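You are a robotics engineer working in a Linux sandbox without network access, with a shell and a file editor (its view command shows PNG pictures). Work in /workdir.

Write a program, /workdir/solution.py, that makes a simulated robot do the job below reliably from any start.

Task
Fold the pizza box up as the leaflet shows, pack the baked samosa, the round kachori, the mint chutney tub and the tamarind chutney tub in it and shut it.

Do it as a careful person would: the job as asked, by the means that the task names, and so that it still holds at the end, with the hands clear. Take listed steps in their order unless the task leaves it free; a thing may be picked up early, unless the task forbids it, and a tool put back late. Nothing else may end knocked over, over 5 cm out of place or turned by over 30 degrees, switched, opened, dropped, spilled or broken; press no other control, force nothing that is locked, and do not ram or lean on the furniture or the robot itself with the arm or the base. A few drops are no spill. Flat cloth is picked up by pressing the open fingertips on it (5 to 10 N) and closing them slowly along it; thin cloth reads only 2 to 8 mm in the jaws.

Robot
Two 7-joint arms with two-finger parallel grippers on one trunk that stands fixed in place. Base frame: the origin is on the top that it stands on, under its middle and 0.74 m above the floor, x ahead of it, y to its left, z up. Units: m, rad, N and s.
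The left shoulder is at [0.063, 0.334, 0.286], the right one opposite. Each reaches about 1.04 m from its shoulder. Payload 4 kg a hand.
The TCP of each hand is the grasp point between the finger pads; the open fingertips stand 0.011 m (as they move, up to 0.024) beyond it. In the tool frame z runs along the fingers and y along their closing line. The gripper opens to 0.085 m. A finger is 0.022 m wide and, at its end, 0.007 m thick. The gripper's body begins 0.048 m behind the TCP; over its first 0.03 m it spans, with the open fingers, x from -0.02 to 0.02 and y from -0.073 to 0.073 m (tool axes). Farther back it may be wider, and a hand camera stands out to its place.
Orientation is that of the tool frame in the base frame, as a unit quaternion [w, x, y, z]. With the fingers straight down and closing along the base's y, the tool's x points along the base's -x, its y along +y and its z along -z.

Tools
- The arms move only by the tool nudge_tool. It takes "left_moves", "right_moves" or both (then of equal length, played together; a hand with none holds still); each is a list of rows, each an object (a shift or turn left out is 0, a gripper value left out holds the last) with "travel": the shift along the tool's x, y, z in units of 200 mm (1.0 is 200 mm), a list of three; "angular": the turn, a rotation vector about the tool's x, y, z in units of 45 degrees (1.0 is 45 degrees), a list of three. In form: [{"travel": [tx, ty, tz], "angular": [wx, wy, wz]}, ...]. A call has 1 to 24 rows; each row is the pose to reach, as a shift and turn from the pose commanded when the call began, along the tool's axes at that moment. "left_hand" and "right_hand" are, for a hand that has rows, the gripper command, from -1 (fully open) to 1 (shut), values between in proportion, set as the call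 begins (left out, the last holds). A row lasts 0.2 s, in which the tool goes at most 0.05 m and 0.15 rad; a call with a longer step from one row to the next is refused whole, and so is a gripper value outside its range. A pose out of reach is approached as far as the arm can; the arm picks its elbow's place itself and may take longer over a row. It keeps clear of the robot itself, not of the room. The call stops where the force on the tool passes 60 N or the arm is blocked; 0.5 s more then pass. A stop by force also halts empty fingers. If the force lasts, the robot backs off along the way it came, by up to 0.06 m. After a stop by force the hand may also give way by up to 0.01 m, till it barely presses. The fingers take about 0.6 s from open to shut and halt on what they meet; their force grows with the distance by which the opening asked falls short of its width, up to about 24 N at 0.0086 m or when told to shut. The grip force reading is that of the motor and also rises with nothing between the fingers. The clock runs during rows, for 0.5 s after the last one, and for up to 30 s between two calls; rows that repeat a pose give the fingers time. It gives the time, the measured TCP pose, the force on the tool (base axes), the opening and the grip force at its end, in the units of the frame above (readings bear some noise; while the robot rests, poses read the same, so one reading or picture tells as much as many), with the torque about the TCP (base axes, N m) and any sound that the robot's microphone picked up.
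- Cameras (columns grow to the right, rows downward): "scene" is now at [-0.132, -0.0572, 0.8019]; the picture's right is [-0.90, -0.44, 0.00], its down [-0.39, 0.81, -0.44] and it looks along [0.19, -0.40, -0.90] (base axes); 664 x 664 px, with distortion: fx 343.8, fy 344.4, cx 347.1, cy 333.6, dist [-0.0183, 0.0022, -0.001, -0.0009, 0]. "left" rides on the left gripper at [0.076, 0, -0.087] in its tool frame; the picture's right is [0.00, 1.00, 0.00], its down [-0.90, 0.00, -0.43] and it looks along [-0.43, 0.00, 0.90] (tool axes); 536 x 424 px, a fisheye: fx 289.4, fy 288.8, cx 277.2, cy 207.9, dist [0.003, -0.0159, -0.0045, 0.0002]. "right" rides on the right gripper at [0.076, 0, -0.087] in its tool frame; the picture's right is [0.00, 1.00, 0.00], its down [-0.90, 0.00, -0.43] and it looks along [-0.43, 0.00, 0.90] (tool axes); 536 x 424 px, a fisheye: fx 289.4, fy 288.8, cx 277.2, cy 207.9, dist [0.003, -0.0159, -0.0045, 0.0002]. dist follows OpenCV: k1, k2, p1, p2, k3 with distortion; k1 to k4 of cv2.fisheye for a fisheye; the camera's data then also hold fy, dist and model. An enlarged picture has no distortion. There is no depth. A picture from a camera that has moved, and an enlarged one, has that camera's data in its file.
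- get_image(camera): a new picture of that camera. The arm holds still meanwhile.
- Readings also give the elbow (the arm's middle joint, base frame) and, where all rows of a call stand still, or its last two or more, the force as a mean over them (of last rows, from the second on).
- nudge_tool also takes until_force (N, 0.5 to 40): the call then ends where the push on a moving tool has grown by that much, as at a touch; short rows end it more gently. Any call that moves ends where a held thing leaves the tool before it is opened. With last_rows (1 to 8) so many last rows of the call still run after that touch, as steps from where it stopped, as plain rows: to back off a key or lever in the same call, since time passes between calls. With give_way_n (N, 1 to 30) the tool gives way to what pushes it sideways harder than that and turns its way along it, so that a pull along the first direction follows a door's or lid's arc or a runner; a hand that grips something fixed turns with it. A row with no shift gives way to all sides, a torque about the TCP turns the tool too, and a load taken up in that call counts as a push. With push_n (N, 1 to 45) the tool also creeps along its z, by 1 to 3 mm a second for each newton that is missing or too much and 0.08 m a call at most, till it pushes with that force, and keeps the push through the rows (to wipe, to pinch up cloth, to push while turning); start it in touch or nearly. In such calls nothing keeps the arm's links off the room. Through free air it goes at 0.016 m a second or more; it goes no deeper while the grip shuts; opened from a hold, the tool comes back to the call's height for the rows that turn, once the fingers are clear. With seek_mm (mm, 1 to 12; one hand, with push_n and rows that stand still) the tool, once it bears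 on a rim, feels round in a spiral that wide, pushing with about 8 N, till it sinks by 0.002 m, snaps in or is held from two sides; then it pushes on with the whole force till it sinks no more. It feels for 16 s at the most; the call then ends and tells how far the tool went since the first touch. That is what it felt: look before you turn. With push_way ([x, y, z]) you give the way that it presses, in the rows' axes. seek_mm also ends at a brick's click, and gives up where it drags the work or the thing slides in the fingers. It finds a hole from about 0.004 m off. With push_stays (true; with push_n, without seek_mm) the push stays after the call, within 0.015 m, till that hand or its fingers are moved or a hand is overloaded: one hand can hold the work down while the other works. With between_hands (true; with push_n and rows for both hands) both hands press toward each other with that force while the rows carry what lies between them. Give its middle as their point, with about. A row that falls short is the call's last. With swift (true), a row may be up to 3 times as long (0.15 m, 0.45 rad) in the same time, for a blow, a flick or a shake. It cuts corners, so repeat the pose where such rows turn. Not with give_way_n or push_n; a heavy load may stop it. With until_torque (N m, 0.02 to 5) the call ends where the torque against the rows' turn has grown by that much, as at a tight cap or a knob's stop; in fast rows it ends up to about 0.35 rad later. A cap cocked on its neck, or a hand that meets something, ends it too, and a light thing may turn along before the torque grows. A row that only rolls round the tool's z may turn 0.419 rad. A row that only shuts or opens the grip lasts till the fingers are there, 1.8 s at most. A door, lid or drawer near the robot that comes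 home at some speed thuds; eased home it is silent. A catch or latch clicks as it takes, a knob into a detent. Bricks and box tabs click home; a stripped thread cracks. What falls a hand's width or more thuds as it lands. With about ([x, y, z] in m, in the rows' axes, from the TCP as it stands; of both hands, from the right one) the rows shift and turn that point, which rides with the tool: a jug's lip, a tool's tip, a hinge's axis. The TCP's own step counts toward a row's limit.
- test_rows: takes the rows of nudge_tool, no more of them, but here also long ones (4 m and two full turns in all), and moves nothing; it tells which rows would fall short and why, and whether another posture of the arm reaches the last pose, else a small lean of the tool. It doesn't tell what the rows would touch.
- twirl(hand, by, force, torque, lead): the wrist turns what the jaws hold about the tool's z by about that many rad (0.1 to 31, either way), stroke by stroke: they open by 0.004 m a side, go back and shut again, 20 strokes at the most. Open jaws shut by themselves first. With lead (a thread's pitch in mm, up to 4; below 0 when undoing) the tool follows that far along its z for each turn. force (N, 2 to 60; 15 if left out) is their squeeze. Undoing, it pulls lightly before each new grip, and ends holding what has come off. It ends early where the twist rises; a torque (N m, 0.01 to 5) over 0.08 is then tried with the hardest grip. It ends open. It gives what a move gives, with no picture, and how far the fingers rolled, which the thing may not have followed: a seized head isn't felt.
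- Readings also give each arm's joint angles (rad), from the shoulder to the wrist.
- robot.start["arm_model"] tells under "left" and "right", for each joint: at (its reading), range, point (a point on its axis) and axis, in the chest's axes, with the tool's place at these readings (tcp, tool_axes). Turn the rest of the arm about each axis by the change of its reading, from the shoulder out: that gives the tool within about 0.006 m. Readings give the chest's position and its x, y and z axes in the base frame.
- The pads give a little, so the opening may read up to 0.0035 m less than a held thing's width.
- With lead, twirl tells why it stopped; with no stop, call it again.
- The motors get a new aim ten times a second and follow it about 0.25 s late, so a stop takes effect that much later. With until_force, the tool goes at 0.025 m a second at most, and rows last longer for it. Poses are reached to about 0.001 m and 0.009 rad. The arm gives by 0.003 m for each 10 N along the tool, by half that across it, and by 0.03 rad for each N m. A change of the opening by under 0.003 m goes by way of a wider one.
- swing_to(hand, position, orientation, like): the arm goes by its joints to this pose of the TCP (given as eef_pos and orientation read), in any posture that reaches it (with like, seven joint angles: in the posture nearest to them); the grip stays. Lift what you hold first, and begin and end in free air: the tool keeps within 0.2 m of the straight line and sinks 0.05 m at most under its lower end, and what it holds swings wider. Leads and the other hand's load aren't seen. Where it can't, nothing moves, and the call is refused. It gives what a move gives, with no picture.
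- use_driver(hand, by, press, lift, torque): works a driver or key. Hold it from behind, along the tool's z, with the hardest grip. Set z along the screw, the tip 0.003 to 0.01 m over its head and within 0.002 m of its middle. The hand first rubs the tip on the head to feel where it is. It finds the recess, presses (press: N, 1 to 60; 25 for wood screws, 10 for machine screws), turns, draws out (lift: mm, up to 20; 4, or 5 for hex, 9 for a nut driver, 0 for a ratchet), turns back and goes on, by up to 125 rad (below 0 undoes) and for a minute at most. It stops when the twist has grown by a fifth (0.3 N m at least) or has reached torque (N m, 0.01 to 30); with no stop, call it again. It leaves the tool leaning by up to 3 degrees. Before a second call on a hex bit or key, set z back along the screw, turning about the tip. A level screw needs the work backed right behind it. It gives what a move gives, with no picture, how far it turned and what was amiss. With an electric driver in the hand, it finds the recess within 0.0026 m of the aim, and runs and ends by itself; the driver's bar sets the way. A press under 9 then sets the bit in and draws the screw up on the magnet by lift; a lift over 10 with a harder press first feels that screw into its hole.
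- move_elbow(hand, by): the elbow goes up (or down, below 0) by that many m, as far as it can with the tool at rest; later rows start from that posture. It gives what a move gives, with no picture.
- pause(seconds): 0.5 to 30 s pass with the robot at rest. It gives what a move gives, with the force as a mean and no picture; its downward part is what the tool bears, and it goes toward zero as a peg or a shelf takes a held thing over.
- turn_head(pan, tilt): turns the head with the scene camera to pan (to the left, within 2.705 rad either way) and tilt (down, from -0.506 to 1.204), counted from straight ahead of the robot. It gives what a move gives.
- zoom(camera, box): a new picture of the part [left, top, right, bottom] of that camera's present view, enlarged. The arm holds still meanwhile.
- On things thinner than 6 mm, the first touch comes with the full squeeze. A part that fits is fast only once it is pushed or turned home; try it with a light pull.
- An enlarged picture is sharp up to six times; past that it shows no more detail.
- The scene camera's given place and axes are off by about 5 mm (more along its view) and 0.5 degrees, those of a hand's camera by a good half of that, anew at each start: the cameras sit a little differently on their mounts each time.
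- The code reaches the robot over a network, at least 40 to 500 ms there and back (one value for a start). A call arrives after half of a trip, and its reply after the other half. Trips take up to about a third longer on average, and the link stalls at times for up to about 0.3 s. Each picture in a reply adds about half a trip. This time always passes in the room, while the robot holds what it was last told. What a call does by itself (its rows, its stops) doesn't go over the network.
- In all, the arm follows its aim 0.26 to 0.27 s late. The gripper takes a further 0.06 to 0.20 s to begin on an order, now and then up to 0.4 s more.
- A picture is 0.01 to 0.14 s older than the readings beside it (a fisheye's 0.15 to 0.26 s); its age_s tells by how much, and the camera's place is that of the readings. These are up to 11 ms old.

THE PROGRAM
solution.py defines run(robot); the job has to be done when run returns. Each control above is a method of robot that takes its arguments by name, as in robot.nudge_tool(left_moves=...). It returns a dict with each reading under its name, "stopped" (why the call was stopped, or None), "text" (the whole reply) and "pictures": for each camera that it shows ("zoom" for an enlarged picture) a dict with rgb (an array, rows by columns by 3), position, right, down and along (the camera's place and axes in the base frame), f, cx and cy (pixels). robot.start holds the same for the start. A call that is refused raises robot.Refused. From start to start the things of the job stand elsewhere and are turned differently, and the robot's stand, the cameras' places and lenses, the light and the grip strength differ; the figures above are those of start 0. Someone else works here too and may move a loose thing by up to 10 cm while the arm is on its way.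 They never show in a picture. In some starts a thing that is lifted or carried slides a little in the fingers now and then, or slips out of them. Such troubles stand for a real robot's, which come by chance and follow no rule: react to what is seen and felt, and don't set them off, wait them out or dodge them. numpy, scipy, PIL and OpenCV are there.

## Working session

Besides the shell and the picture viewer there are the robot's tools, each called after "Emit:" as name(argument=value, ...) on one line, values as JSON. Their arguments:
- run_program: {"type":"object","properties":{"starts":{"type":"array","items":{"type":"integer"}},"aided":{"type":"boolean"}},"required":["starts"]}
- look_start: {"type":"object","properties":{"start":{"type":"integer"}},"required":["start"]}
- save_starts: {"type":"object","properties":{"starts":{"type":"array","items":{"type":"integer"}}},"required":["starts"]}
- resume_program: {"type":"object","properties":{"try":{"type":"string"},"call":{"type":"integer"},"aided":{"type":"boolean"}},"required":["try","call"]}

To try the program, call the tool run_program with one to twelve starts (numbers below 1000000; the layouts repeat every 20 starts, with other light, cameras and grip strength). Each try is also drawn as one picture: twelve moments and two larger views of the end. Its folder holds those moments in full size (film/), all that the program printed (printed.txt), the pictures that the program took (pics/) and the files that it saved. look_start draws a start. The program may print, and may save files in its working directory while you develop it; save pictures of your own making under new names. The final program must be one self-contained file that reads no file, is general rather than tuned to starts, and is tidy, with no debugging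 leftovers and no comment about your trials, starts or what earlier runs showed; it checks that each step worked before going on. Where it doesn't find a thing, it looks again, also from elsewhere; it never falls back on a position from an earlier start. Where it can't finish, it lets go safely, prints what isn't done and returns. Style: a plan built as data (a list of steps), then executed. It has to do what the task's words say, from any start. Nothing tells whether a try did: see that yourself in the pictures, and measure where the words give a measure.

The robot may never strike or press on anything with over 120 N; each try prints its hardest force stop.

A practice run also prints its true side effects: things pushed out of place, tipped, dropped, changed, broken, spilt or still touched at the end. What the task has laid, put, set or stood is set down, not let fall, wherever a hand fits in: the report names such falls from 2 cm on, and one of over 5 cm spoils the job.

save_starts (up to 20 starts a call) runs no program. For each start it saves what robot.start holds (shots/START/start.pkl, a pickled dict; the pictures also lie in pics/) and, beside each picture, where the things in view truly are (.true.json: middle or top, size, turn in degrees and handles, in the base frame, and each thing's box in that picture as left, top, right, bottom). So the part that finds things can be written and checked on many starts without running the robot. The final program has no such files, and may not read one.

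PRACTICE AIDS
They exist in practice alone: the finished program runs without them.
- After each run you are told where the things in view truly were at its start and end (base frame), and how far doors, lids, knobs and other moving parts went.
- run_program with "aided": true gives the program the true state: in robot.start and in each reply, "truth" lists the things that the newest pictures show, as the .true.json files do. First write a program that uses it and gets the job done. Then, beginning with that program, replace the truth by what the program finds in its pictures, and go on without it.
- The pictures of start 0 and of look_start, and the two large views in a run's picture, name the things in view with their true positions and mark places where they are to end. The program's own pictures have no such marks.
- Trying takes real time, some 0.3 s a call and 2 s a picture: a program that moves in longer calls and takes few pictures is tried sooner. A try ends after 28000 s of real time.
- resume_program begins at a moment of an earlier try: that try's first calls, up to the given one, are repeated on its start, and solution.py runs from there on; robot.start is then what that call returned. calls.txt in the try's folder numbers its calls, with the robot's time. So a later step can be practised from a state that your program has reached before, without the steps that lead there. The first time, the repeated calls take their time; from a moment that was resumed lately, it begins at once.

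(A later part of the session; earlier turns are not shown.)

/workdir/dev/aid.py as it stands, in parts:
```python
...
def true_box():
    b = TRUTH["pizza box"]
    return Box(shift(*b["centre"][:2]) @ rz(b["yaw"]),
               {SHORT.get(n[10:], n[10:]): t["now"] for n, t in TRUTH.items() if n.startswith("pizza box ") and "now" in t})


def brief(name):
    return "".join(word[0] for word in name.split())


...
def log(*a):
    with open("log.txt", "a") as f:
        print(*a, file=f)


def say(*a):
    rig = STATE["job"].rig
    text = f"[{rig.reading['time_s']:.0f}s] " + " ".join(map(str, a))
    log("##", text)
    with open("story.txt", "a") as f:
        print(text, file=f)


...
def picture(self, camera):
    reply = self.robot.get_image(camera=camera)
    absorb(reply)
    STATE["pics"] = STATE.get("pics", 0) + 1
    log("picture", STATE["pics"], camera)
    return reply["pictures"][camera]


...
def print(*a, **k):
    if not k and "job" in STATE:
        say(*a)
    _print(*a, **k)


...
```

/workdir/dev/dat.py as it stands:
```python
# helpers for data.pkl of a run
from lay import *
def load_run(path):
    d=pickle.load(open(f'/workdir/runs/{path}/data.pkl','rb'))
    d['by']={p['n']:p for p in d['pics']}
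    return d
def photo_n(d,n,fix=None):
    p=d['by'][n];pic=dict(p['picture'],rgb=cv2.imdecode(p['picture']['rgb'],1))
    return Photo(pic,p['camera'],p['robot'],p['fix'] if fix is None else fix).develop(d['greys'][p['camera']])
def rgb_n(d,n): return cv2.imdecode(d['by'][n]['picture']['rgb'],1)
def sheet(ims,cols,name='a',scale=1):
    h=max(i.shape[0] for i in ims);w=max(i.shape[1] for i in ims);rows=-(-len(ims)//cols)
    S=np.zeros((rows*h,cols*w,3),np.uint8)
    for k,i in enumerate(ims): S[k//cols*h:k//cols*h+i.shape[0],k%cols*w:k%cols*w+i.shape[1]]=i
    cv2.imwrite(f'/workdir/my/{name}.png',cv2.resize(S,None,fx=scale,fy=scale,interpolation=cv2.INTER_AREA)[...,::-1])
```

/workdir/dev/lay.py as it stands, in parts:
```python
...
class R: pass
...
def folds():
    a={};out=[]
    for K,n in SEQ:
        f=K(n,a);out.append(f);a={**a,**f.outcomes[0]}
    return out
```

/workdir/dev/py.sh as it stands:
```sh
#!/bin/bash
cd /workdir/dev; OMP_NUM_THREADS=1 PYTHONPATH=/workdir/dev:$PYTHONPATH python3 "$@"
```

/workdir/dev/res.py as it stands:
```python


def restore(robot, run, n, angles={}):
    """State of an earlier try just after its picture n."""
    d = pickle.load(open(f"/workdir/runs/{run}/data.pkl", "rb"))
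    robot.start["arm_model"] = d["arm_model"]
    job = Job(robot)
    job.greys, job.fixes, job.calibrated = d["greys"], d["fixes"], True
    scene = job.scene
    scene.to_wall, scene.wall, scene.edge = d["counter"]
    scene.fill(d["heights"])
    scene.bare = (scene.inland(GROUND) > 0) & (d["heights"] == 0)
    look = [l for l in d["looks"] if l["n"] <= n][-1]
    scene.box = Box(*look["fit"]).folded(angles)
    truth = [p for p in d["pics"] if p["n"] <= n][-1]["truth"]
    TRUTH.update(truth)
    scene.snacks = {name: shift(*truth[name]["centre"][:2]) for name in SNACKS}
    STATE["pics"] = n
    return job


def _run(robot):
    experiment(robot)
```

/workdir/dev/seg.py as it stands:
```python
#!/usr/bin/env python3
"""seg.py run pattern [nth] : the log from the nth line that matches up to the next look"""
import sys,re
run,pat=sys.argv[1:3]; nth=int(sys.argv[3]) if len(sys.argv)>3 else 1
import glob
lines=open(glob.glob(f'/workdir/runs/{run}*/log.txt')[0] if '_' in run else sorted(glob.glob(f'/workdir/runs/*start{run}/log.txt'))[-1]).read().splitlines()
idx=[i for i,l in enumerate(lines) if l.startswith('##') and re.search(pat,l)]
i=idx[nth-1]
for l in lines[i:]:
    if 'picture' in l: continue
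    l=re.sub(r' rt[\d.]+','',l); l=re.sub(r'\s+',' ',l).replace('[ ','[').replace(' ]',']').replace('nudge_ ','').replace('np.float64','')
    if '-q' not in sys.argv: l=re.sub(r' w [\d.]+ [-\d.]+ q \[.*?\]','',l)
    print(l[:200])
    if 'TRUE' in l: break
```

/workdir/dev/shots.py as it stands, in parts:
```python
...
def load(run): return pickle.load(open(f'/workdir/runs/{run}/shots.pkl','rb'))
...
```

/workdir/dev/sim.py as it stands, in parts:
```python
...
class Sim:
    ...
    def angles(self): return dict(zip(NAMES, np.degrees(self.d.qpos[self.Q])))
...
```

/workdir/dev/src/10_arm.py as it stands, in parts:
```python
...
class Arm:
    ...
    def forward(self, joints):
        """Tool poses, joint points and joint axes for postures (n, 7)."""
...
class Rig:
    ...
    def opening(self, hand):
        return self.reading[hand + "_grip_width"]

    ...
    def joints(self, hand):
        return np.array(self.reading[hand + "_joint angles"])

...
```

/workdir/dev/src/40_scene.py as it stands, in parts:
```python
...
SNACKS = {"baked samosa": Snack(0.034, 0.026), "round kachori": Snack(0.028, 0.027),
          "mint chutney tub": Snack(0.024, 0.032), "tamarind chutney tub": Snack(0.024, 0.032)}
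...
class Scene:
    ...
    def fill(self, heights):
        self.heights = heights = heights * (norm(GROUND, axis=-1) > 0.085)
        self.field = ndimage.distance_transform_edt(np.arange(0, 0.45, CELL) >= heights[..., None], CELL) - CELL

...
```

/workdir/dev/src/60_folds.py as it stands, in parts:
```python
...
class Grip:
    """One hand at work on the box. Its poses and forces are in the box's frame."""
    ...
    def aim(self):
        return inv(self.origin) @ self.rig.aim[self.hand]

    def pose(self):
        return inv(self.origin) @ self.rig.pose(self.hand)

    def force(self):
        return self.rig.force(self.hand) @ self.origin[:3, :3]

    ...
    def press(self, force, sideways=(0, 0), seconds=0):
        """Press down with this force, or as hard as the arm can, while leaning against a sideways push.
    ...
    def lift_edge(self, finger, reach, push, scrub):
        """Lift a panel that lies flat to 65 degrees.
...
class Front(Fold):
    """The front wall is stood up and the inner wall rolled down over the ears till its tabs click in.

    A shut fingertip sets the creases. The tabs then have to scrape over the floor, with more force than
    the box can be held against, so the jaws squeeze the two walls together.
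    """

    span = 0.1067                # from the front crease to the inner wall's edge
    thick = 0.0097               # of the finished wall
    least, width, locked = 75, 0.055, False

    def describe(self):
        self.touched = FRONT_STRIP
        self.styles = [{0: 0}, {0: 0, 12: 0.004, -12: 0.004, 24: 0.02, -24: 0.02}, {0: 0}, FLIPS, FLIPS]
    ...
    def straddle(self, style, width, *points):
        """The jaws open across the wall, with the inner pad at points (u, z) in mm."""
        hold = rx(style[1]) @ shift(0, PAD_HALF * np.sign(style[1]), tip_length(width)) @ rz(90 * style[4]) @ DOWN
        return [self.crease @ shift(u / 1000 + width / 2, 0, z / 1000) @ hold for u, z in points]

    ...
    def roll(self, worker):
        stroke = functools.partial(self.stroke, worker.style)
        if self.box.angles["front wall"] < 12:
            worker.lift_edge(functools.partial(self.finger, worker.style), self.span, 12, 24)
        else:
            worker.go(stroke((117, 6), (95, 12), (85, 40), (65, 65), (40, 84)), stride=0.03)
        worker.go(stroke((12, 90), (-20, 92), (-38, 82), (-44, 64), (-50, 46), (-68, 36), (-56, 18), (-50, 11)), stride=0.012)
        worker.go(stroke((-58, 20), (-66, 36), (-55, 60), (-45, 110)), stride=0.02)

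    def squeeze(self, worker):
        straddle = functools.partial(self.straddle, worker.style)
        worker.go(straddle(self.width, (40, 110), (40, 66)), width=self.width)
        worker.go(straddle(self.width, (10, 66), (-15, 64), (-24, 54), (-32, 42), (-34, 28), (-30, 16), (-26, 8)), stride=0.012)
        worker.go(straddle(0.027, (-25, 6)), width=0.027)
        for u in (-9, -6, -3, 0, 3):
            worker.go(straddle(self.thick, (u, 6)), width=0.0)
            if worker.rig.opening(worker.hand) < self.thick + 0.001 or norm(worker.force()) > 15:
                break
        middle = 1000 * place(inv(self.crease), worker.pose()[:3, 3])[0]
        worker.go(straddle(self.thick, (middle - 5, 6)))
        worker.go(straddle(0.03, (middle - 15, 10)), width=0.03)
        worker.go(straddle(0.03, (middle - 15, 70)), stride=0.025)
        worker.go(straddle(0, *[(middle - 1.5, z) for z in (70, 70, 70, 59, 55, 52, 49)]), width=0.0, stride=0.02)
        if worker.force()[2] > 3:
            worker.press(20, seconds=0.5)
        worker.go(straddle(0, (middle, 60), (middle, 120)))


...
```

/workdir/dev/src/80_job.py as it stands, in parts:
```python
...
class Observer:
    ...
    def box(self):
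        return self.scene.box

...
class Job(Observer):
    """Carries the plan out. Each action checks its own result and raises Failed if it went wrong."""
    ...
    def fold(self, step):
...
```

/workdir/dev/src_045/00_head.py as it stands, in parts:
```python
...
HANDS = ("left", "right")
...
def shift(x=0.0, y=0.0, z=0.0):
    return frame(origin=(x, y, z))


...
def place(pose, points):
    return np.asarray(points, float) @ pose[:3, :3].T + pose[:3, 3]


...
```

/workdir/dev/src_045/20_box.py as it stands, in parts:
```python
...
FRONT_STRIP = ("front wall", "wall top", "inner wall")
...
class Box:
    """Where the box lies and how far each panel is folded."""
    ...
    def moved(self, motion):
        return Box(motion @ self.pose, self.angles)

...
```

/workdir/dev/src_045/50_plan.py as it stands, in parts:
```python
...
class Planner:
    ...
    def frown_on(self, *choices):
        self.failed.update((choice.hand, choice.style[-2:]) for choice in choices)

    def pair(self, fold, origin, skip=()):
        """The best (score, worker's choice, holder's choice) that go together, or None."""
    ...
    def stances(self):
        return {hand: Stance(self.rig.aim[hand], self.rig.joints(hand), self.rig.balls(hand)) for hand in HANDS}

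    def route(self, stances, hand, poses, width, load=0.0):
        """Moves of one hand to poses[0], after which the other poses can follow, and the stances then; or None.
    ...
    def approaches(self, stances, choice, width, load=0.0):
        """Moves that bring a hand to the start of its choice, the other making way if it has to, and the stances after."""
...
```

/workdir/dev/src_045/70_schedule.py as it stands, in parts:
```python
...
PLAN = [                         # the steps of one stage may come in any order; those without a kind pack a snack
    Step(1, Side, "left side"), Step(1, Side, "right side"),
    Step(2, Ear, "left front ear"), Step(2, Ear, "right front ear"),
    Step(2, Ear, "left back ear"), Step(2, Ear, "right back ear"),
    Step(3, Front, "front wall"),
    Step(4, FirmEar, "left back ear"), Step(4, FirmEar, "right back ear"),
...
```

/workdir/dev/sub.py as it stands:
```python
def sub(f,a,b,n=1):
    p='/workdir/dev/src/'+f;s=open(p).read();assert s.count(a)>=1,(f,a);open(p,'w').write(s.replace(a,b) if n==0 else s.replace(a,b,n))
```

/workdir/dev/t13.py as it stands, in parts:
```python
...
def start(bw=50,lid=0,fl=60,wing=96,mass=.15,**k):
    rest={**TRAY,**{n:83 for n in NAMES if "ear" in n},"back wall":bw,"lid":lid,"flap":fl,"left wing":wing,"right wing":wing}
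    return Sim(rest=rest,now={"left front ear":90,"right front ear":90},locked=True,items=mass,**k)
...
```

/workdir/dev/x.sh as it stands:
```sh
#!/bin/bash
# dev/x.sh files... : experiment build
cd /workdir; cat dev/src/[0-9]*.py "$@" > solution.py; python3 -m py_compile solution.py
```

```bash
cd /workdir/dev; cat > /tmp/ed.py <<'E'
from sub import sub
sub('60_folds.py','''        worker.go(straddle(0.027, (-25, 6)), width=0.027)
        for u in (-9, -6, -3, 0, 3):
            worker.go(straddle(self.thick, (u, 6)), width=0.0)
            if worker.rig.opening(worker.hand) < self.thick + 0.001 or norm(worker.force()) > 15:
                break
        middle = 1000 * place(inv(self.crease), worker.pose()[:3, 3])[0]
        worker.go(straddle(self.thick, (middle - 5, 6)))
        worker.go(straddle(0.03, (middle - 15, 10)), width=0.03)
''','''        worker.go(straddle(0.027, (-25, 8)), width=0.027)
        for u in (-9, -6, -3, 0, 3):
            worker.go(straddle(self.thick, (u, 10)), width=0.0)
            if worker.rig.opening(worker.hand) < self.thick + 0.001 or norm(worker.force()) > 15:
                break
        middle = 1000 * place(inv(self.crease), worker.pose()[:3, 3])[0]
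        worker.go(straddle(self.thick, *[(middle - 5, z) for z in (8, 6, 4, 2, 1)]), width=0.0065)
        worker.go(straddle(0.03, (middle - 15, 6)), width=0.03)
''')
E
PYTHONPATH=. python3 /tmp/ed.py
cat > e31.py <<'E'


def experiment(robot):
    job = restore(robot, "045_start126", 51)
    go = Grip.go

    def go2(self, poses, stride=0.046, width=None):
        go(self, poses, stride, width)
        if self.hand == "right" and job.rig.reading["time_s"] > 556:
            job.rig.picture("right")
            say("   ", {brief(n): round(a) for n, a in true_box().angles.items() if n in FRONT_STRIP})
    Grip.go = go2
    job.fold(PLAN[6])
E
./x.sh dev/aid.py dev/res.py dev/e31.py
cat > fr.sh <<'E'
#!/bin/bash
cd /workdir/dev; ./seg.py $1 "fold front wall" ${2:-1} -q | sed 's/ q \[.*\]//; s/ O \[[^]]*\]//' | grep -v "settle\|move_e" | cut -c1-120 | awk '/^##/ && /fw|wt/ && !/look/ {sub(/^## \[[0-9]+s\]/,""); printf "%s\n",$0; next} {printf "\n%s",$0}' | grep -v '^$'
E
chmod +x fr.sh
```

```text
(no output)
```

Emit:
resume_program(try="045_start126", call=237, aided=true)

```text
start 126: the program ran to its end; ended at 627 s after 80 calls; force stops 0; side effects: none; picture: runs/047_start126/film.png
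truly, at the start (base frame, m): pizza box middle [0.229, -0.205, 0.002], turned 40.0 degrees; baked samosa middle [0.391, -0.587, 0.013], turned 84.0 degrees; pizza box inside top [0.227, -0.204, 0.003], turned 40.0 degrees; round kachori middle [0.312, -0.436, 0.014], turned -15.0 degrees; mint chutney tub middle [0.189, -0.515, 0.016], turned 85.0 degrees; tamarind chutney tub middle [0.439, -0.362, 0.016], turned 166.0 degrees; box leaflet middle [0.391, -0.011, 0.133], turned -50.0 degrees; rose kulfi cone middle [0.53, -0.587, 0.056], turned -45.0 degrees; mango kulfi cone middle [0.576, -0.633, 0.056], turned -45.0 degrees; chocolate kulfi cone middle [0.622, -0.679, 0.056], turned -45.0 degrees; pink cone lid middle [0.516, -0.721, 0.01], turned -45.0 degrees; pizza box right side middle [0.318, -0.129, 0.002], turned to 0.0 degrees (shut 90.0, open 0.0); pizza box right front ear middle [0.397, -0.223, 0.002], turned to -0.0 degrees (shut 90.0, open 0.0); cone holder middle [0.622, -0.679, 0.026], turned -45.0 degrees; pistachio kulfi cone middle [0.668, -0.725, 0.056], turned -45.0 degrees; brown cone lid middle [0.58, -0.785, 0.01], turned -45.0 degrees
truly, at the end (base frame, m): pizza box middle [0.518, -0.366, 0.002], turned 76.0 degrees; baked samosa middle [0.42, -0.631, 0.013], turned 94.0 degrees; pizza box inside top [0.517, -0.366, 0.003], turned 76.0 degrees; round kachori middle [0.701, -0.596, 0.014], turned 131.0 degrees; mint chutney tub middle [0.789, -0.509, 0.016], turned 176.0 degrees; tamarind chutney tub middle [0.126, 0.209, 0.016], turned 121.0 degrees; rose kulfi cone middle [0.53, -0.587, 0.056], turned -45.0 degrees; pizza box left side middle [0.496, -0.455, 0.027], turned to 90.7 degrees (shut 90.0, open 0.0); pizza box right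 back ear middle [0.439, -0.281, 0.027], turned to 80.4 degrees (shut 90.0, open 0.0); pizza box left front ear middle [0.597, -0.45, 0.027], turned to 83.8 degrees (shut 90.0, open 0.0); pizza box inner wall middle [0.656, -0.4, 0.043], turned to 65.5 degrees (shut 90.0, open 0.0); pizza box left back ear middle [0.406, -0.404, 0.027], turned to 75.8 degrees (shut 90.0, open 0.0); mango kulfi cone middle [0.576, -0.633, 0.056], turned -45.0 degrees; pizza box right lid wing middle [0.309, -0.204, 0.002], turned to 0.0 degrees (shut 90.0, open 0.0); pizza box back wall middle [0.4, -0.337, 0.002], turned to 0.0 degrees (shut 90.0, open 0.0); pizza box right side middle [0.54, -0.277, 0.027], turned to 90.5 degrees (shut 90.0, open 0.0)
truly, parts that move: pizza box right side turns from 90 (shut) to 0 (open) degrees: 0 at the start, 0 to 91.1 on the way, 90.5 at the end; pizza box right front ear turns from 90 (shut) to 0 (open) degrees: -0 at the start, -0 to 90 on the way, 82.7 at the end; pizza box right back ear turns from 90 (shut) to 0 (open) degrees: 80.8 at the start, 80.4 to 80.8 on the way, 80.4 at the end; pizza box left back ear turns from 90 (shut) to 0 (open) degrees: 76.2 at the start, 75.8 to 76.2 on the way, 75.8 at the end; pizza box left side turns from 90 (shut) to 0 (open) degrees: 82.1 at the start, 82.1 to 91.1 on the way, 90.7 at the end; pizza box back wall turns from 90 (shut) to 0 (open) degrees: -0 at the start, -0 to 0.3 on the way, 0 at the end; pizza box left front ear turns from 90 (shut) to 0 (open) degrees: 81.6 at the start, 81.6 to 90 on the way, 83.8 at the end; pizza box right lid wing turns from 90 (shut) to 0 (open) degrees: 0.1 at the start, 0 to 0.1 on the way, 0 at the end
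^^^
  File "solution.py", line 2363, in _run
    experiment(robot)
    ~~~~~~~~~~^^^^^^^
  File "solution.py", line 2376, in experiment
    job.fold(PLAN[6])
    ~~~~~~~~^^^^^^^^^
  File "solution.py", line 2161, in <lambda>
    setattr(cls, name, lambda self, *a, **k: fn(self, inner, *a, **k))
                                             ~~^^^^^^^^^^^^^^^^^^^^^^
  File "solution.py", line 2287, in _
    inner(self, step)
    ~~~~~^^^^^^^^^^^^
  File "solution.py", line 2029, in fold
    raise Failed(f"the {step.name} did not stay folded")
<run_path>.Failed: the front wall did not stay folded
```

```bash
/workdir/dev/fr.sh 047_start126 | tail -n +10 | head -40
```

```text
547.4 r n9 tip [-0.5 -154.1 93.7] F [-0.3 -3.8 4.9] w 0.0001 11.6 
551.5 r n17 tip [-0.3 -56.9 14.5] F [-0. 1.8 5.1] w 0.0001 11.6 
553.6 r n7 tip [-0.5 -63.6 111.4] F [0.2 0.3 0.3] w 0.0001 17.0 
557.0 r n13 tip [-1.1 -164.3 67.6] F [-0.2 0.9 0.4] w 0.0554 0.0  {'fw': 47, 'wt': 28, 'iw': 46}
561.0 r n15 tip [-1.3 -97.5 9.3] F [-0. 1.3 0.] w 0.0561 1.0  {'fw': 88, 'wt': 55, 'iw': 98}
563.5 r n1 tip [-1.2 -85.6 8.8] F [0.5 -0.6 -1.9] w 0.0294 3.6  {'fw': 89, 'wt': 50, 'iw': 104}
565.1 r n1 tip [-1.1 -91.9 12.9] F [-0.1 -1.6 -0.7] w 0.0095 20.4 stopped in row 1 (right hand): the held thing left the
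 stopped in row 1 (right hand): the held thing left the tool; the commanded pose is now the measured one
## [565s] STOP nudge_tool right stopped in row 1 (right hand): the held thing left the tool; the commanded pose is now t
566.0 r n1 tip [-1. -91.7 12.4] F [-1.8 -1. 4.] w 0.0094 21.0  {'fw': 90, 'wt': 59, 'iw': 121}
568.0 r n5 tip [-0.6 -91.8 7.5] F [-1.3 0.4 9.2] w 0.0094 7.1  {'fw': 90, 'wt': 60, 'iw': 119}
569.8 r n1 tip [0.1 -89.8 6.4] F [0.1 1.8 -0.4] w 0.0302 0.9  {'fw': 89, 'wt': 48, 'iw': 108}
572.1 r n3 tip [0.5 -90.5 70.2] F [0.6 0.1 -0.3] w 0.0301 0.0  {'fw': 51, 'wt': 32, 'iw': 68}
574.6 r n7 tip [0.7 -89.2 54.6] F [0.5 3.1 10.5] w 0.0 11.3  {'fw': 54, 'wt': 37, 'iw': 85}
575.8 r n1 tip [0.8 -89.1 54.1] F [-1.3 0.7 18.8] w 0.0 10.3  {'fw': 54, 'wt': 36, 'iw': 86}
577.3 pause r n0 tip [0.7 -89. 53.9] F [-1.2 1. 18.8] w 0.0 11.2 
578.7 r n3 tip [1. -90.4 120.3] F [-0.3 -0.4 -0.5] w 0.0 17.2  {'fw': 51, 'wt': 32, 'iw': 68}
580.1 l n2 tip [-9.6 43.3 8.] F [0.8 2.8 16.1] w 0.0 11.4 
581.2 l n2 tip [-9.3 43.5 7.8] F [-1.6 5.1 29.1] w 0.0 11.4 
582.7 r n3 tip [-0.8 -162.9 65.7] F [0.3 0.5 -0.2] w 0.055 0.0  {'fw': 51, 'wt': 32, 'iw': 68}
586.7 r n15 tip [0.5 -97.2 10.2] F [0.5 0.5 3.] w 0.0552 1.0  {'fw': 0, 'wt': 60, 'iw': 119}
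588.4 r n1 tip [0.3 -83.9 9.] F [1. -0.4 1.6] w 0.0274 0.4  {'fw': 16, 'wt': 57, 'iw': 118}
590.1 r n1 tip [0.5 -91.3 9.7] F [0.2 0.7 0.] w 0.0001 14.7  {'fw': 17, 'wt': 33, 'iw': 68}
592.1 r n5 tip [0.6 -90.6 2.9] F [0.3 0.6 3.] w 0.0056 0.1  {'fw': 17, 'wt': 33, 'iw': 68}
593.9 r n1 tip [0.4 -90.5 6.1] F [-0.9 0.2 0.] w 0.0302 0.1  {'fw': 16, 'wt': 29, 'iw': 62}
595.5 r n3 tip [-0.3 -90.1 70.3] F [1. -0.1 -0.8] w 0.0302 0.1  {'fw': 16, 'wt': 29, 'iw': 62}
597.9 r n7 tip [0.1 -88.4 48.7] F [-0.3 0.2 0.3] w 0.0 16.9  {'fw': 16, 'wt': 29, 'iw': 62}
599.5 r n3 tip [-0.5 -90.6 119.9] F [0.6 0. 0.] w 0.0 16.8  {'fw': 16, 'wt': 29, 'iw': 62}
601.1 r n3 tip [0.8 -165.1 66.9] F [-0.7 -0.5 0.5] w 0.0554 0.1  {'fw': 16, 'wt': 29, 'iw': 62}
605.1 r n15 tip [0.5 -96.9 8.8] F [-0.3 2.1 2.6] w 0.0554 0.2  {'fw': 0, 'wt': 54, 'iw': 125}
606.9 r n1 tip [0.2 -84. 8.8] F [-0.9 0.5 2.4] w 0.0275 0.1  {'fw': 14, 'wt': 55, 'iw': 119}
608.6 r n1 tip [0.2 -91.1 10.5] F [-0.1 -0.1 0.3] w 0.0 16.6  {'fw': 15, 'wt': 33, 'iw': 70}
610.6 r n5 tip [1.1 -90.6 2.7] F [0.9 -0.9 3.4] w 0.0061 0.0  {'fw': 15, 'wt': 33, 'iw': 70}
611.8 r n1 tip [0.6 -89.8 5.2] F [0.1 0.4 0.1] w 0.0301 0.0  {'fw': 15, 'wt': 30, 'iw': 66}
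613.4 r n3 tip [0.3 -90.3 69.9] F [-0.5 0.8 0.8] w 0.0301 0.0  {'fw': 15, 'wt': 30, 'iw': 66}
615.8 r n7 tip [-0.1 -88.6 48.8] F [0.3 0.2 0.6] w 0.0 17.1  {'fw': 15, 'wt': 30, 'iw': 66}
617.6 r n3 tip [0.3 -89.9 120.4] F [0.1 -0.1 -0.5] w 0.0 17.4  {'fw': 15, 'wt': 30, 'iw': 66}
619.9 r n6 tip [-79.5 -19.3 252.1] F [0.2 -0.3 0.3] w 0.0 17.5 
624.0 l n8 tip [-7.5 44.9 81.8] F [0.1 -0.4 -0.5] w 0.0 17.1 
626.3 l n7 tip [80.4 139.2 250.6] F [-0.5 -0.1 -0.5] w 0.0 16.9 
```

```bash
cd /workdir/dev; cat > e32.py <<'E'


def experiment(robot):
    job = restore(robot, "045_start126", 51)
    go = Grip.go

    def go2(self, poses, stride=0.046, width=None):
        go(self, poses, stride, width)
        if self.hand == "right" and job.rig.reading["time_s"] > 546:
            job.rig.picture("left")
            job.rig.picture("right")
            say("   ", " ".join(f"{brief(n)}={a:.0f}" for n, a in true_box().angles.items() if n in FRONT_STRIP or "side" in n or "front ear" in n))
    Grip.go = go2

    def roll(self, worker):
        stroke = functools.partial(self.stroke, worker.style)
        worker.lift_edge(functools.partial(self.finger, worker.style), self.span, 12, 24)
        worker.go(stroke((18, 82), (-2, 76), (-16, 70)), stride=0.012)
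        worker.go(stroke((-25, 58), (-27, 50)), stride=0.012)
        worker.press(20, seconds=2)
        worker.go([worker.aim()])
        worker.go(stroke((-35, 50), (-52, 48), (-68, 36)), stride=0.012)
        worker.go(stroke((-56, 18), (-50, 11)), stride=0.012)
        worker.go(stroke((-58, 20), (-66, 36), (-55, 60), (-45, 110)), stride=0.02)
    Front.roll = roll
    Front.make = lambda self, worker, holder: (self.roll(worker), self.squeeze(worker))
    job.fold(PLAN[6])
E
./x.sh dev/aid.py dev/res.py dev/e32.py
```

```text
(no output)
```

Emit:
resume_program(try="045_start126", call=237, aided=true)

```text
start 126: the program ran to its end; ended at 603 s after 76 calls; force stops 0; side effects: none; picture: runs/048_start126/film.png
truly, at the start (base frame, m): pizza box middle [0.229, -0.205, 0.002], turned 40.0 degrees; baked samosa middle [0.391, -0.587, 0.013], turned 84.0 degrees; pizza box inside top [0.227, -0.204, 0.003], turned 40.0 degrees; round kachori middle [0.312, -0.436, 0.014], turned -15.0 degrees; mint chutney tub middle [0.189, -0.515, 0.016], turned 85.0 degrees; tamarind chutney tub middle [0.439, -0.362, 0.016], turned 166.0 degrees; box leaflet middle [0.391, -0.011, 0.133], turned -50.0 degrees; rose kulfi cone middle [0.53, -0.587, 0.056], turned -45.0 degrees; mango kulfi cone middle [0.576, -0.633, 0.056], turned -45.0 degrees; chocolate kulfi cone middle [0.622, -0.679, 0.056], turned -45.0 degrees; pink cone lid middle [0.516, -0.721, 0.01], turned -45.0 degrees; pizza box right side middle [0.318, -0.129, 0.002], turned to 0.0 degrees (shut 90.0, open 0.0); pizza box right front ear middle [0.397, -0.223, 0.002], turned to -0.0 degrees (shut 90.0, open 0.0); cone holder middle [0.622, -0.679, 0.026], turned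 -45.0 degrees; pistachio kulfi cone middle [0.668, -0.725, 0.056], turned -45.0 degrees; brown cone lid middle [0.58, -0.785, 0.01], turned -45.0 degrees
truly, at the end (base frame, m): pizza box middle [0.512, -0.364, 0.002], turned 76.0 degrees; baked samosa middle [0.42, -0.631, 0.013], turned 94.0 degrees; pizza box inside top [0.511, -0.363, 0.003], turned 76.0 degrees; round kachori middle [0.701, -0.596, 0.014], turned 131.0 degrees; mint chutney tub middle [0.789, -0.509, 0.016], turned 176.0 degrees; tamarind chutney tub middle [0.126, 0.209, 0.016], turned 121.0 degrees; pizza box wall top middle [0.603, -0.386, 0.053], turned to 86.3 degrees (shut 90.0, open 0.0); rose kulfi cone middle [0.53, -0.587, 0.056], turned -45.0 degrees; pizza box left side middle [0.49, -0.453, 0.027], turned to 90.0 degrees (shut 90.0, open 0.0); pizza box right back ear middle [0.432, -0.279, 0.027], turned to 80.7 degrees (shut 90.0, open 0.0); pizza box inner wall middle [0.599, -0.385, 0.028], turned to 92.9 degrees (shut 90.0, open 0.0); pizza box front wall middle [0.606, -0.387, 0.027], turned to 89.5 degrees (shut 90.0, open 0.0); pizza box left back ear middle [0.4, -0.402, 0.027], turned to 76.1 degrees (shut 90.0, open 0.0); mango kulfi cone middle [0.576, -0.633, 0.056], turned -45.0 degrees; pizza box back wall middle [0.393, -0.334, 0.002], turned to 0.0 degrees (shut 90.0, open 0.0); pizza box right side middle [0.534, -0.275, 0.027], turned to 90.0 degrees (shut 90.0, open 0.0)
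truly, parts that move: pizza box right side turns from 90 (shut) to 0 (open) degrees: 0 at the start, 0 to 90 on the way, 90 at the end; pizza box right front ear turns from 90 (shut) to 0 (open) degrees: -0 at the start, -0 to 118.6 on the way, 89.6 at the end; pizza box right back ear turns from 90 (shut) to 0 (open) degrees: 80.8 at the start, 80.7 to 80.8 on the way, 80.7 at the end; pizza box left back ear turns from 90 (shut) to 0 (open) degrees: 76.2 at the start, 76.1 to 76.2 on the way, 76.1 at the end; pizza box left side turns from 90 (shut) to 0 (open) degrees: 82.1 at the start, 81.8 to 90 on the way, 90 at the end; pizza box back wall turns from 90 (shut) to 0 (open) degrees: -0 at the start, -0 to 0.3 on the way, 0 at the end; pizza box left front ear turns from 90 (shut) to 0 (open) degrees: 81.6 at the start, 81.6 to 113.2 on the way, 89.6 at the end; pizza box right lid wing turns from 90 (shut) to 0 (open) degrees: 0.1 at the start, 0.1 to 0.1 on the way, 0.1 at the end
^^^
  File "solution.py", line 2363, in _run
    experiment(robot)
    ~~~~~~~~~~^^^^^^^
  File "solution.py", line 2390, in experiment
    job.fold(PLAN[6])
    ~~~~~~~~^^^^^^^^^
  File "solution.py", line 2161, in <lambda>
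    setattr(cls, name, lambda self, *a, **k: fn(self, inner, *a, **k))
                                             ~~^^^^^^^^^^^^^^^^^^^^^^
  File "solution.py", line 2287, in _
    inner(self, step)
    ~~~~~^^^^^^^^^^^^
  File "solution.py", line 2029, in fold
    raise Failed(f"the {step.name} did not stay folded")
<run_path>.Failed: the front wall did not stay folded
```

```bash
/workdir/dev/fr.sh 048_start126 | tail -n +10 | head -30
```

```text
546.9 r n9 tip [0.2 -153.3 93.9] F [-1.1 -3.1 3.1] w 0.0001 11.4  fw=53 wt=14 iw=12 rs=83 rfe=82 ls=82 lfe=82
549.6 r n7 tip [-0.1 -94.3 75.1] F [-0.4 -5.9 2.6] w 0.0001 11.2  fw=93 wt=19 iw=11 rs=82 rfe=119 ls=82 lfe=113
551.5 r n3 tip [0.1 -83. 58.9] F [-1.1 -1.4 11.3] w 0.0001 10.6  fw=92 wt=67 iw=12 rs=83 rfe=110 ls=83 lfe=110
553.0 r n1 tip [-0.2 -82.8 57.7] F [0.8 -0.4 17.5] w 0.0001 11.2  fw=92 wt=70 iw=12 rs=84 rfe=111 ls=84 lfe=110
556.3 pause r n0 tip [0. -83.1 56.4] F [0.8 -0.5 14.9] w 0.0001 11.2 
557.2 r n1 tip [0. -83.1 56.1] F [0.3 -1.3 14.5] w 0.0001 11.0  fw=91 wt=74 iw=12 rs=86 rfe=111 ls=86 lfe=111
559.5 r n5 tip [0.3 -38.8 39.3] F [-0.8 0.6 2.2] w 0.0001 10.7  fw=90 wt=86 iw=24 rs=90 rfe=90 ls=90 lfe=90
561.4 r n3 tip [0.3 -57.2 14.] F [-0.2 2.1 3.3] w 0.0001 11.5  fw=89 wt=97 iw=54 rs=90 rfe=90 ls=90 lfe=90
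564.9 r n7 tip [0.5 -63.3 110.8] F [0.3 0.7 -0.6] w 0.0001 17.2  fw=52 wt=51 iw=25 rs=90 rfe=87 ls=90 lfe=87
568.9 r n13 tip [0.6 -164.1 67.5] F [-0.4 0.1 -0.9] w 0.0553 0.1  fw=52 wt=51 iw=25 rs=90 rfe=87 ls=90 lfe=87
573.2 r n15 tip [1.2 -97.8 9.7] F [1.1 2. 2.8] w 0.0559 2.0  fw=89 wt=97 iw=57 rs=90 rfe=90 ls=90 lfe=90
574.7 r n1 tip [1.2 -85.4 8.6] F [0.2 -1.1 -0.9] w 0.0284 2.8  fw=89 wt=97 iw=59 rs=90 rfe=90 ls=90 lfe=90
576.7 r n1 tip [0.8 -89. 9.5] F [1.7 3.8 -1.1] w 0.0217 18.5  fw=89 wt=84 iw=81 rs=90 rfe=90 ls=90 lfe=90
579.1 r n1 tip [0.9 -95.8 10.3] F [0.8 -2.3 -4.1] w 0.0093 20.7  fw=90 wt=71 iw=109 rs=90 rfe=90 ls=90 lfe=90
581.4 r n5 tip [0.8 -95.8 8.1] F [-0.4 4.2 8.4] w 0.0093 7.4 
 heard: click, click fw=90 wt=80 iw=100 rs=90 rfe=90 ls=90 lfe=90
583.4 r n1 tip [1. -95.1 6.9] F [0.6 0.9 0.1] w 0.0301 0.1  fw=90 wt=80 iw=99 rs=90 rfe=90 ls=90 lfe=90
585.3 r n3 tip [1. -95.3 70.9] F [0.5 0.3 0.] w 0.0301 0.1  fw=90 wt=80 iw=99 rs=90 rfe=90 ls=90 lfe=90
588.0 r n7 tip [0.5 -94.9 54.6] F [0.4 2.4 8.1] w 0.0001 17.1  fw=90 wt=80 iw=99 rs=90 rfe=90 ls=90 lfe=90
589.7 r n2 tip [0.4 -93.9 53.7] F [-0.7 -0.9 18.3] w 0.0001 11.4  fw=90 wt=86 iw=93 rs=90 rfe=90 ls=90 lfe=90
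591.5 pause r n0 tip [0.4 -93.8 53.7] F [-0.9 -0.3 17.4] w 0.0001 11.5 
592.8 r n3 tip [0.4 -95.1 122.6] F [0.9 1.1 0.6] w 0.0001 16.9  fw=89 wt=86 iw=93 rs=90 rfe=90 ls=90 lfe=90
595.5 r n6 tip [-78.9 -18.9 251.7] F [0.1 -0.1 -0.3] w 0.0001 16.6 
599.0 l n6 tip [-7.4 45.2 81.9] F [-0.3 -0.2 0.4] w 0.0 16.6 
601.3 l n7 tip [81.2 139.4 252.5] F [0.3 -0.9 0.2] w 0.0 16.6 
## [602s] look agree 1.00 cpu 0.4 pics 92 (0.512,-0.363,76) fw=90 wt=90 iw=90 rs=90 rfe=90 rbe=80 ls=90 lfe=90 lbe=74
 TRUE off [-1.1 -0.3] -0.4 tilt 0 fw=90 wt=86 iw=93 rs=90 rfe=90 rbe=81 ls=90 lfe=90 lbe=76
```

```bash
cd /workdir/dev; cat > /tmp/ed.py <<'E'
from sub import sub
sub('60_folds.py','''        worker.go(stroke((12, 90), (-20, 92), (-38, 82), (-44, 64), (-50, 46), (-68, 36), (-56, 18), (-50, 11)), stride=0.012)
''','''        worker.go(stroke((18, 82), (-2, 76), (-16, 70), (-25, 58), (-27, 50)), stride=0.012)
        worker.press(20, seconds=2)
        worker.go(stroke((-35, 50), (-52, 48), (-68, 36), (-56, 18), (-50, 11)), stride=0.012)
''')
sub('60_folds.py','''    A shut fingertip sets the creases. The tabs then have to scrape over the floor, with more force than
    the box can be held against, so the jaws squeeze the two walls together.
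''','''    A shut fingertip sets the creases, the wall top's first. The tabs then have to scrape over the floor,
    with more force than the box can be held against, so the jaws squeeze the two walls together. When
    they ease, the tabs drop into their slots.
''')
E
PYTHONPATH=. python3 /tmp/ed.py
cat > nr.py <<'E'
# the planner's state at a "no room" setback
from dat import *
import re,time
def state(run,nth=1,pat='no room'):
    d=load_run(run);L=open(f'/workdir/runs/{run}/log.txt').read().splitlines()
    i=[k for k,l in enumerate(L) if pat in l][nth-1];q={};n=0
    for l in L[:i]:
        m=re.match(r'[\d.]+ rt[\d.]+ (nudge_|move_e|swing_) ([lr]) .* q \[(.*?)\]',l)
        if m: q[{'l':'left','r':'right'}[m.group(2)]]=np.array(m.group(3).split(),float)
        m=re.match(r'picture (\d+)',l)
        if m: n=int(m.group(1))
    r=R();r.start=pickle.load(open('/workdir/shots/0/start.pkl','rb'));r.start['arm_model']=d['arm_model']
    job=Job(r);rig=job.rig
    for h in HANDS:
        p=rig.arms[h].forward(q[h][None])[0][0];x,y,z,w=Rotation.from_matrix(p[:3,:3]).as_quat()
        r.start.update({h+'_eef_pos':p[:3,3],h+'_orientation':[w,x,y,z],h+'_joint angles':q[h],h+'_grip_width':0.0});rig.aim[h]=p
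    sc=job.scene;sc.to_wall,sc.wall,sc.edge=d['counter'];sc.fill(d['heights'])
    sc.box=Box(*[l for l in d['looks'] if l['n']<=n][-1]['fit'])
    T=[p for p in d['pics'] if p['n']<=n][-1]['truth'];sc.snacks={k:shift(*T[k]['centre'][:2]) for k in SNACKS}
    return job,L[i]
def explain(job,step):
    fold=step.kind(step.name,job.box.angles);pl=job.planner;resting=job.box
    for h in HANDS: print('  ',h,job.rig.joints(h),job.rig.aim[h][:3,3])
    p=pl.pair(fold,resting.pose,SNACKS);print('  pair without snacks',p and round(p[0],3))
    p=pl.pair(job.scheduler.folds[step],resting.pose,SNACKS);print('  nominal pair',p and round(p[0],3))
    for k in range(14):
        p=pl.pair(fold,resting.pose)
        if not p: print('  no pair');break
        s,w,h=p;ap=list(itertools.islice(pl.approaches(pl.stances(),h,0.0),2));ok=[]
        for mv,st in ap:
            job.scene.box=fold.held.moved(resting.pose);ok.append(bool(pl.route(st,w.hand,w.poses,0.0)));job.scene.box=resting;pl.frown_on(w)
        pl.frown_on(h)
        print('  ',round(s,3),w.hand,w.style,h.style,ok)
if __name__=='__main__':
    for run,n,st in (('045_start128',1,8),('045_start128',4,8),('045_start138',1,9),('045_start138',2,9),('045_start131',1,9),('045_start131',2,10)):
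        job,l=state(run,n);print(run,l);t=time.time();explain(job,PLAN[st]);print('  cpu',round(time.time()-t))
E
./py.sh nr.py 2>&1 | cut -c1-130
```

```text
045_start128 ## [663s] Setback: the hands have no room to fold the right back ear
   left [ 0.97  0.85 -0.3   0.78 -0.03  1.2   1.71] [ 0.328 -0.342  0.272]
   right [-0.85  0.32  0.36  1.7  -0.34  1.51  0.55] [ 0.271 -0.58   0.271]
  pair without snacks None
  nominal pair 0.108
  no pair
  cpu 0
045_start128 ## [738s] Setback: the hands have no room to fold the right back ear
   left [ 0.8   0.14  0.85  1.64 -0.11  1.41 -1.51] [0.42  0.301 0.341]
   right [-0.56  0.08  0.06  1.84 -0.19  1.33  1.11] [ 0.336 -0.456  0.295]
  pair without snacks None
  nominal pair 0.108
  no pair
  cpu 0
045_start138 ## [663s] Setback: the hands have no room to fold the back wall
   left [-0.23  0.17  0.48  1.57 -0.08  1.42  2.28] [0.37  0.552 0.343]
   right [ 0.02  0.24  0.11  1.66 -0.24  1.28  1.48] [ 0.454 -0.292  0.29 ]
  pair without snacks 0.086
  nominal pair 0.086
   0.086 left (0, -12, -1, 25) ((0, -0.01), 240, 27) [False, False]
   0.072 left (0, -12, 1, 25) ((0, -0.01), 240, 37) [False, False]
   0.053 left (0, -12, -1, 25) ((-0.04, -0.01), 210, 27) [False, False]
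   0.048 left (0, -12, 1, 25) ((-0.04, -0.04), 240, 15) [False, False]
   0.027 left (0, -12, -1, 25) ((0, -0.01), 210, 37) [False, False]
   0.02 left (0, -12, 1, 25) ((0, -0.01), 240, 27) [False, False]
   -0.0 left (0, -12, -1, 25) ((-0.04, -0.04), 180, 27) [False, False]
   -0.008 left (0, -12, 1, 25) ((-0.04, -0.04), 210, 15) [False, False]
   -0.03 left (0, -12, -1, 25) ((0, -0.01), 240, 37) [False, False]
   -0.036 left (0, -12, 1, 25) ((-0.04, -0.04), 240, 15) [False, False]
   -0.055 left (0, -12, -1, 25) ((-0.04, -0.01), 210, 27) [False, False]
   -0.061 left (0, -12, 1, 25) ((-0.04, -0.01), 270, 27) [False, False]
   -0.081 left (0, -12, -1, 25) ((0, -0.01), 210, 37) [False, False]
   -0.087 left (0, -12, 1, 25) ((0, -0.04), 270, 15) [False, False]
  cpu 26
045_start138 ## [772s] Setback: the hands have no room to fold the back wall
   left [ 0.57  0.5  -0.17  1.39 -0.28  0.99  1.76] [ 0.449 -0.109  0.278]
   right [-0.21  0.26  0.02  1.64 -0.22  1.3   0.5 ] [ 0.455 -0.354  0.288]
  pair without snacks 0.088
  nominal pair 0.088
   0.088 left (-0.04, -12, -1, 25) ((0, -0.01), 240, 27) [False, False]
   0.079 left (0, -12, -1, 35) ((0.04, -0.01), 240, 37) [False, False]
   0.079 left (0, -12, 1, 35) ((-0.04, -0.04), 240, 15) [False, False]
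   0.063 left (-0.04, -12, -1, 25) ((0, -0.01), 210, 27) [False, False]
   0.052 left (0, -12, -1, 35) ((0, -0.01), 210, 37) [False, False]
   0.05 left (0, -12, 1, 35) ((-0.04, -0.04), 180, 27) [False, False]
   0.029 left (-0.04, -12, -1, 25) ((-0.04, -0.04), 210, 15) [False, False]
   0.026 left (0, -12, 1, 35) ((0, -0.04), 270, 15) [False, False]
   0.025 left (0, -12, -1, 35) ((0, -0.01), 240, 27) [False, False]
   0.003 left (-0.04, -12, -1, 25) ((0, -0.01), 210, 27) [False, False]
   -0.005 left (0, -12, -1, 35) ((0.04, -0.01), 240, 37) [False, False]
   -0.005 left (0, -12, 1, 35) ((-0.04, -0.04), 270, 27) [False, False]
   -0.027 left (-0.04, -12, -1, 25) ((-0.04, -0.04), 180, 15) [False, False]
   -0.029 left (0, -12, -1, 35) ((-0.04, -0.04), 240, 15) [False, False]
  cpu 24
045_start131 ## [718s] Setback: the hands have no room to fold the back wall
   left [ 1.22  0.03 -0.26  2.04  0.36  0.75 -2.4 ] [ 0.168 -0.052  0.274]
   right [-0.17 -0.04  0.18  1.98 -0.17  1.32  1.14] [ 0.307 -0.364  0.29 ]
  pair without snacks 0.072
  nominal pair 0.072
   0.072 left (-0.04, 12, -1, 25) ((0, -0.04), 240, 15) [False, False]
   0.062 left (-0.04, 12, 1, 25) ((0, -0.04), 270, 15) [False, False]
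   0.042 left (-0.04, 12, -1, 25) ((0.04, -0.04), 270, 27) [False, False]
   0.033 left (-0.04, 12, 1, 25) ((0.04, -0.04), 240, 27) [False, False]
   0.012 left (-0.04, 12, -1, 25) ((0, -0.04), 240, 15) [False, False]
   0.002 left (-0.04, 12, 1, 25) ((0, -0.04), 270, 15) [False, False]
   -0.018 left (-0.04, 12, -1, 25) ((0.04, -0.04), 270, 27) [False, False]
   -0.027 left (-0.04, 12, 1, 25) ((0.04, -0.04), 240, 27) [False, False]
   -0.048 left (-0.04, 12, -1, 25) ((0, -0.04), 240, 15) [False, False]
   -0.058 left (-0.04, 12, 1, 25) ((0, -0.04), 270, 15) [False, False]
   -0.078 left (-0.04, 12, -1, 25) ((0.04, -0.04), 270, 27) [False, False]
   -0.087 left (-0.04, 12, 1, 25) ((0.04, -0.04), 240, 27) [False, False]
   -0.108 left (-0.04, 12, -1, 25) ((0, -0.04), 240, 15) [False, False]
   -0.118 left (-0.04, 12, 1, 25) ((0, -0.04), 270, 15) [False, False]
  cpu 24
045_start131 ## [873s] Setback: the hands have no room to fold the left wing
   left [ 0.74  0.79 -0.26  0.88 -0.21  1.34  2.04] [ 0.398 -0.231  0.276]
   right [-0.38  0.31  0.34  1.7  -0.34  1.51 -2.11] [ 0.364 -0.451  0.275]
  pair without snacks 0.08
  nominal pair 0.076
   0.08 right (-0.035, 24, 0, 1) ((0.085, -0.015), 30, 27) [False, False]
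  no pair
  cpu 2
```

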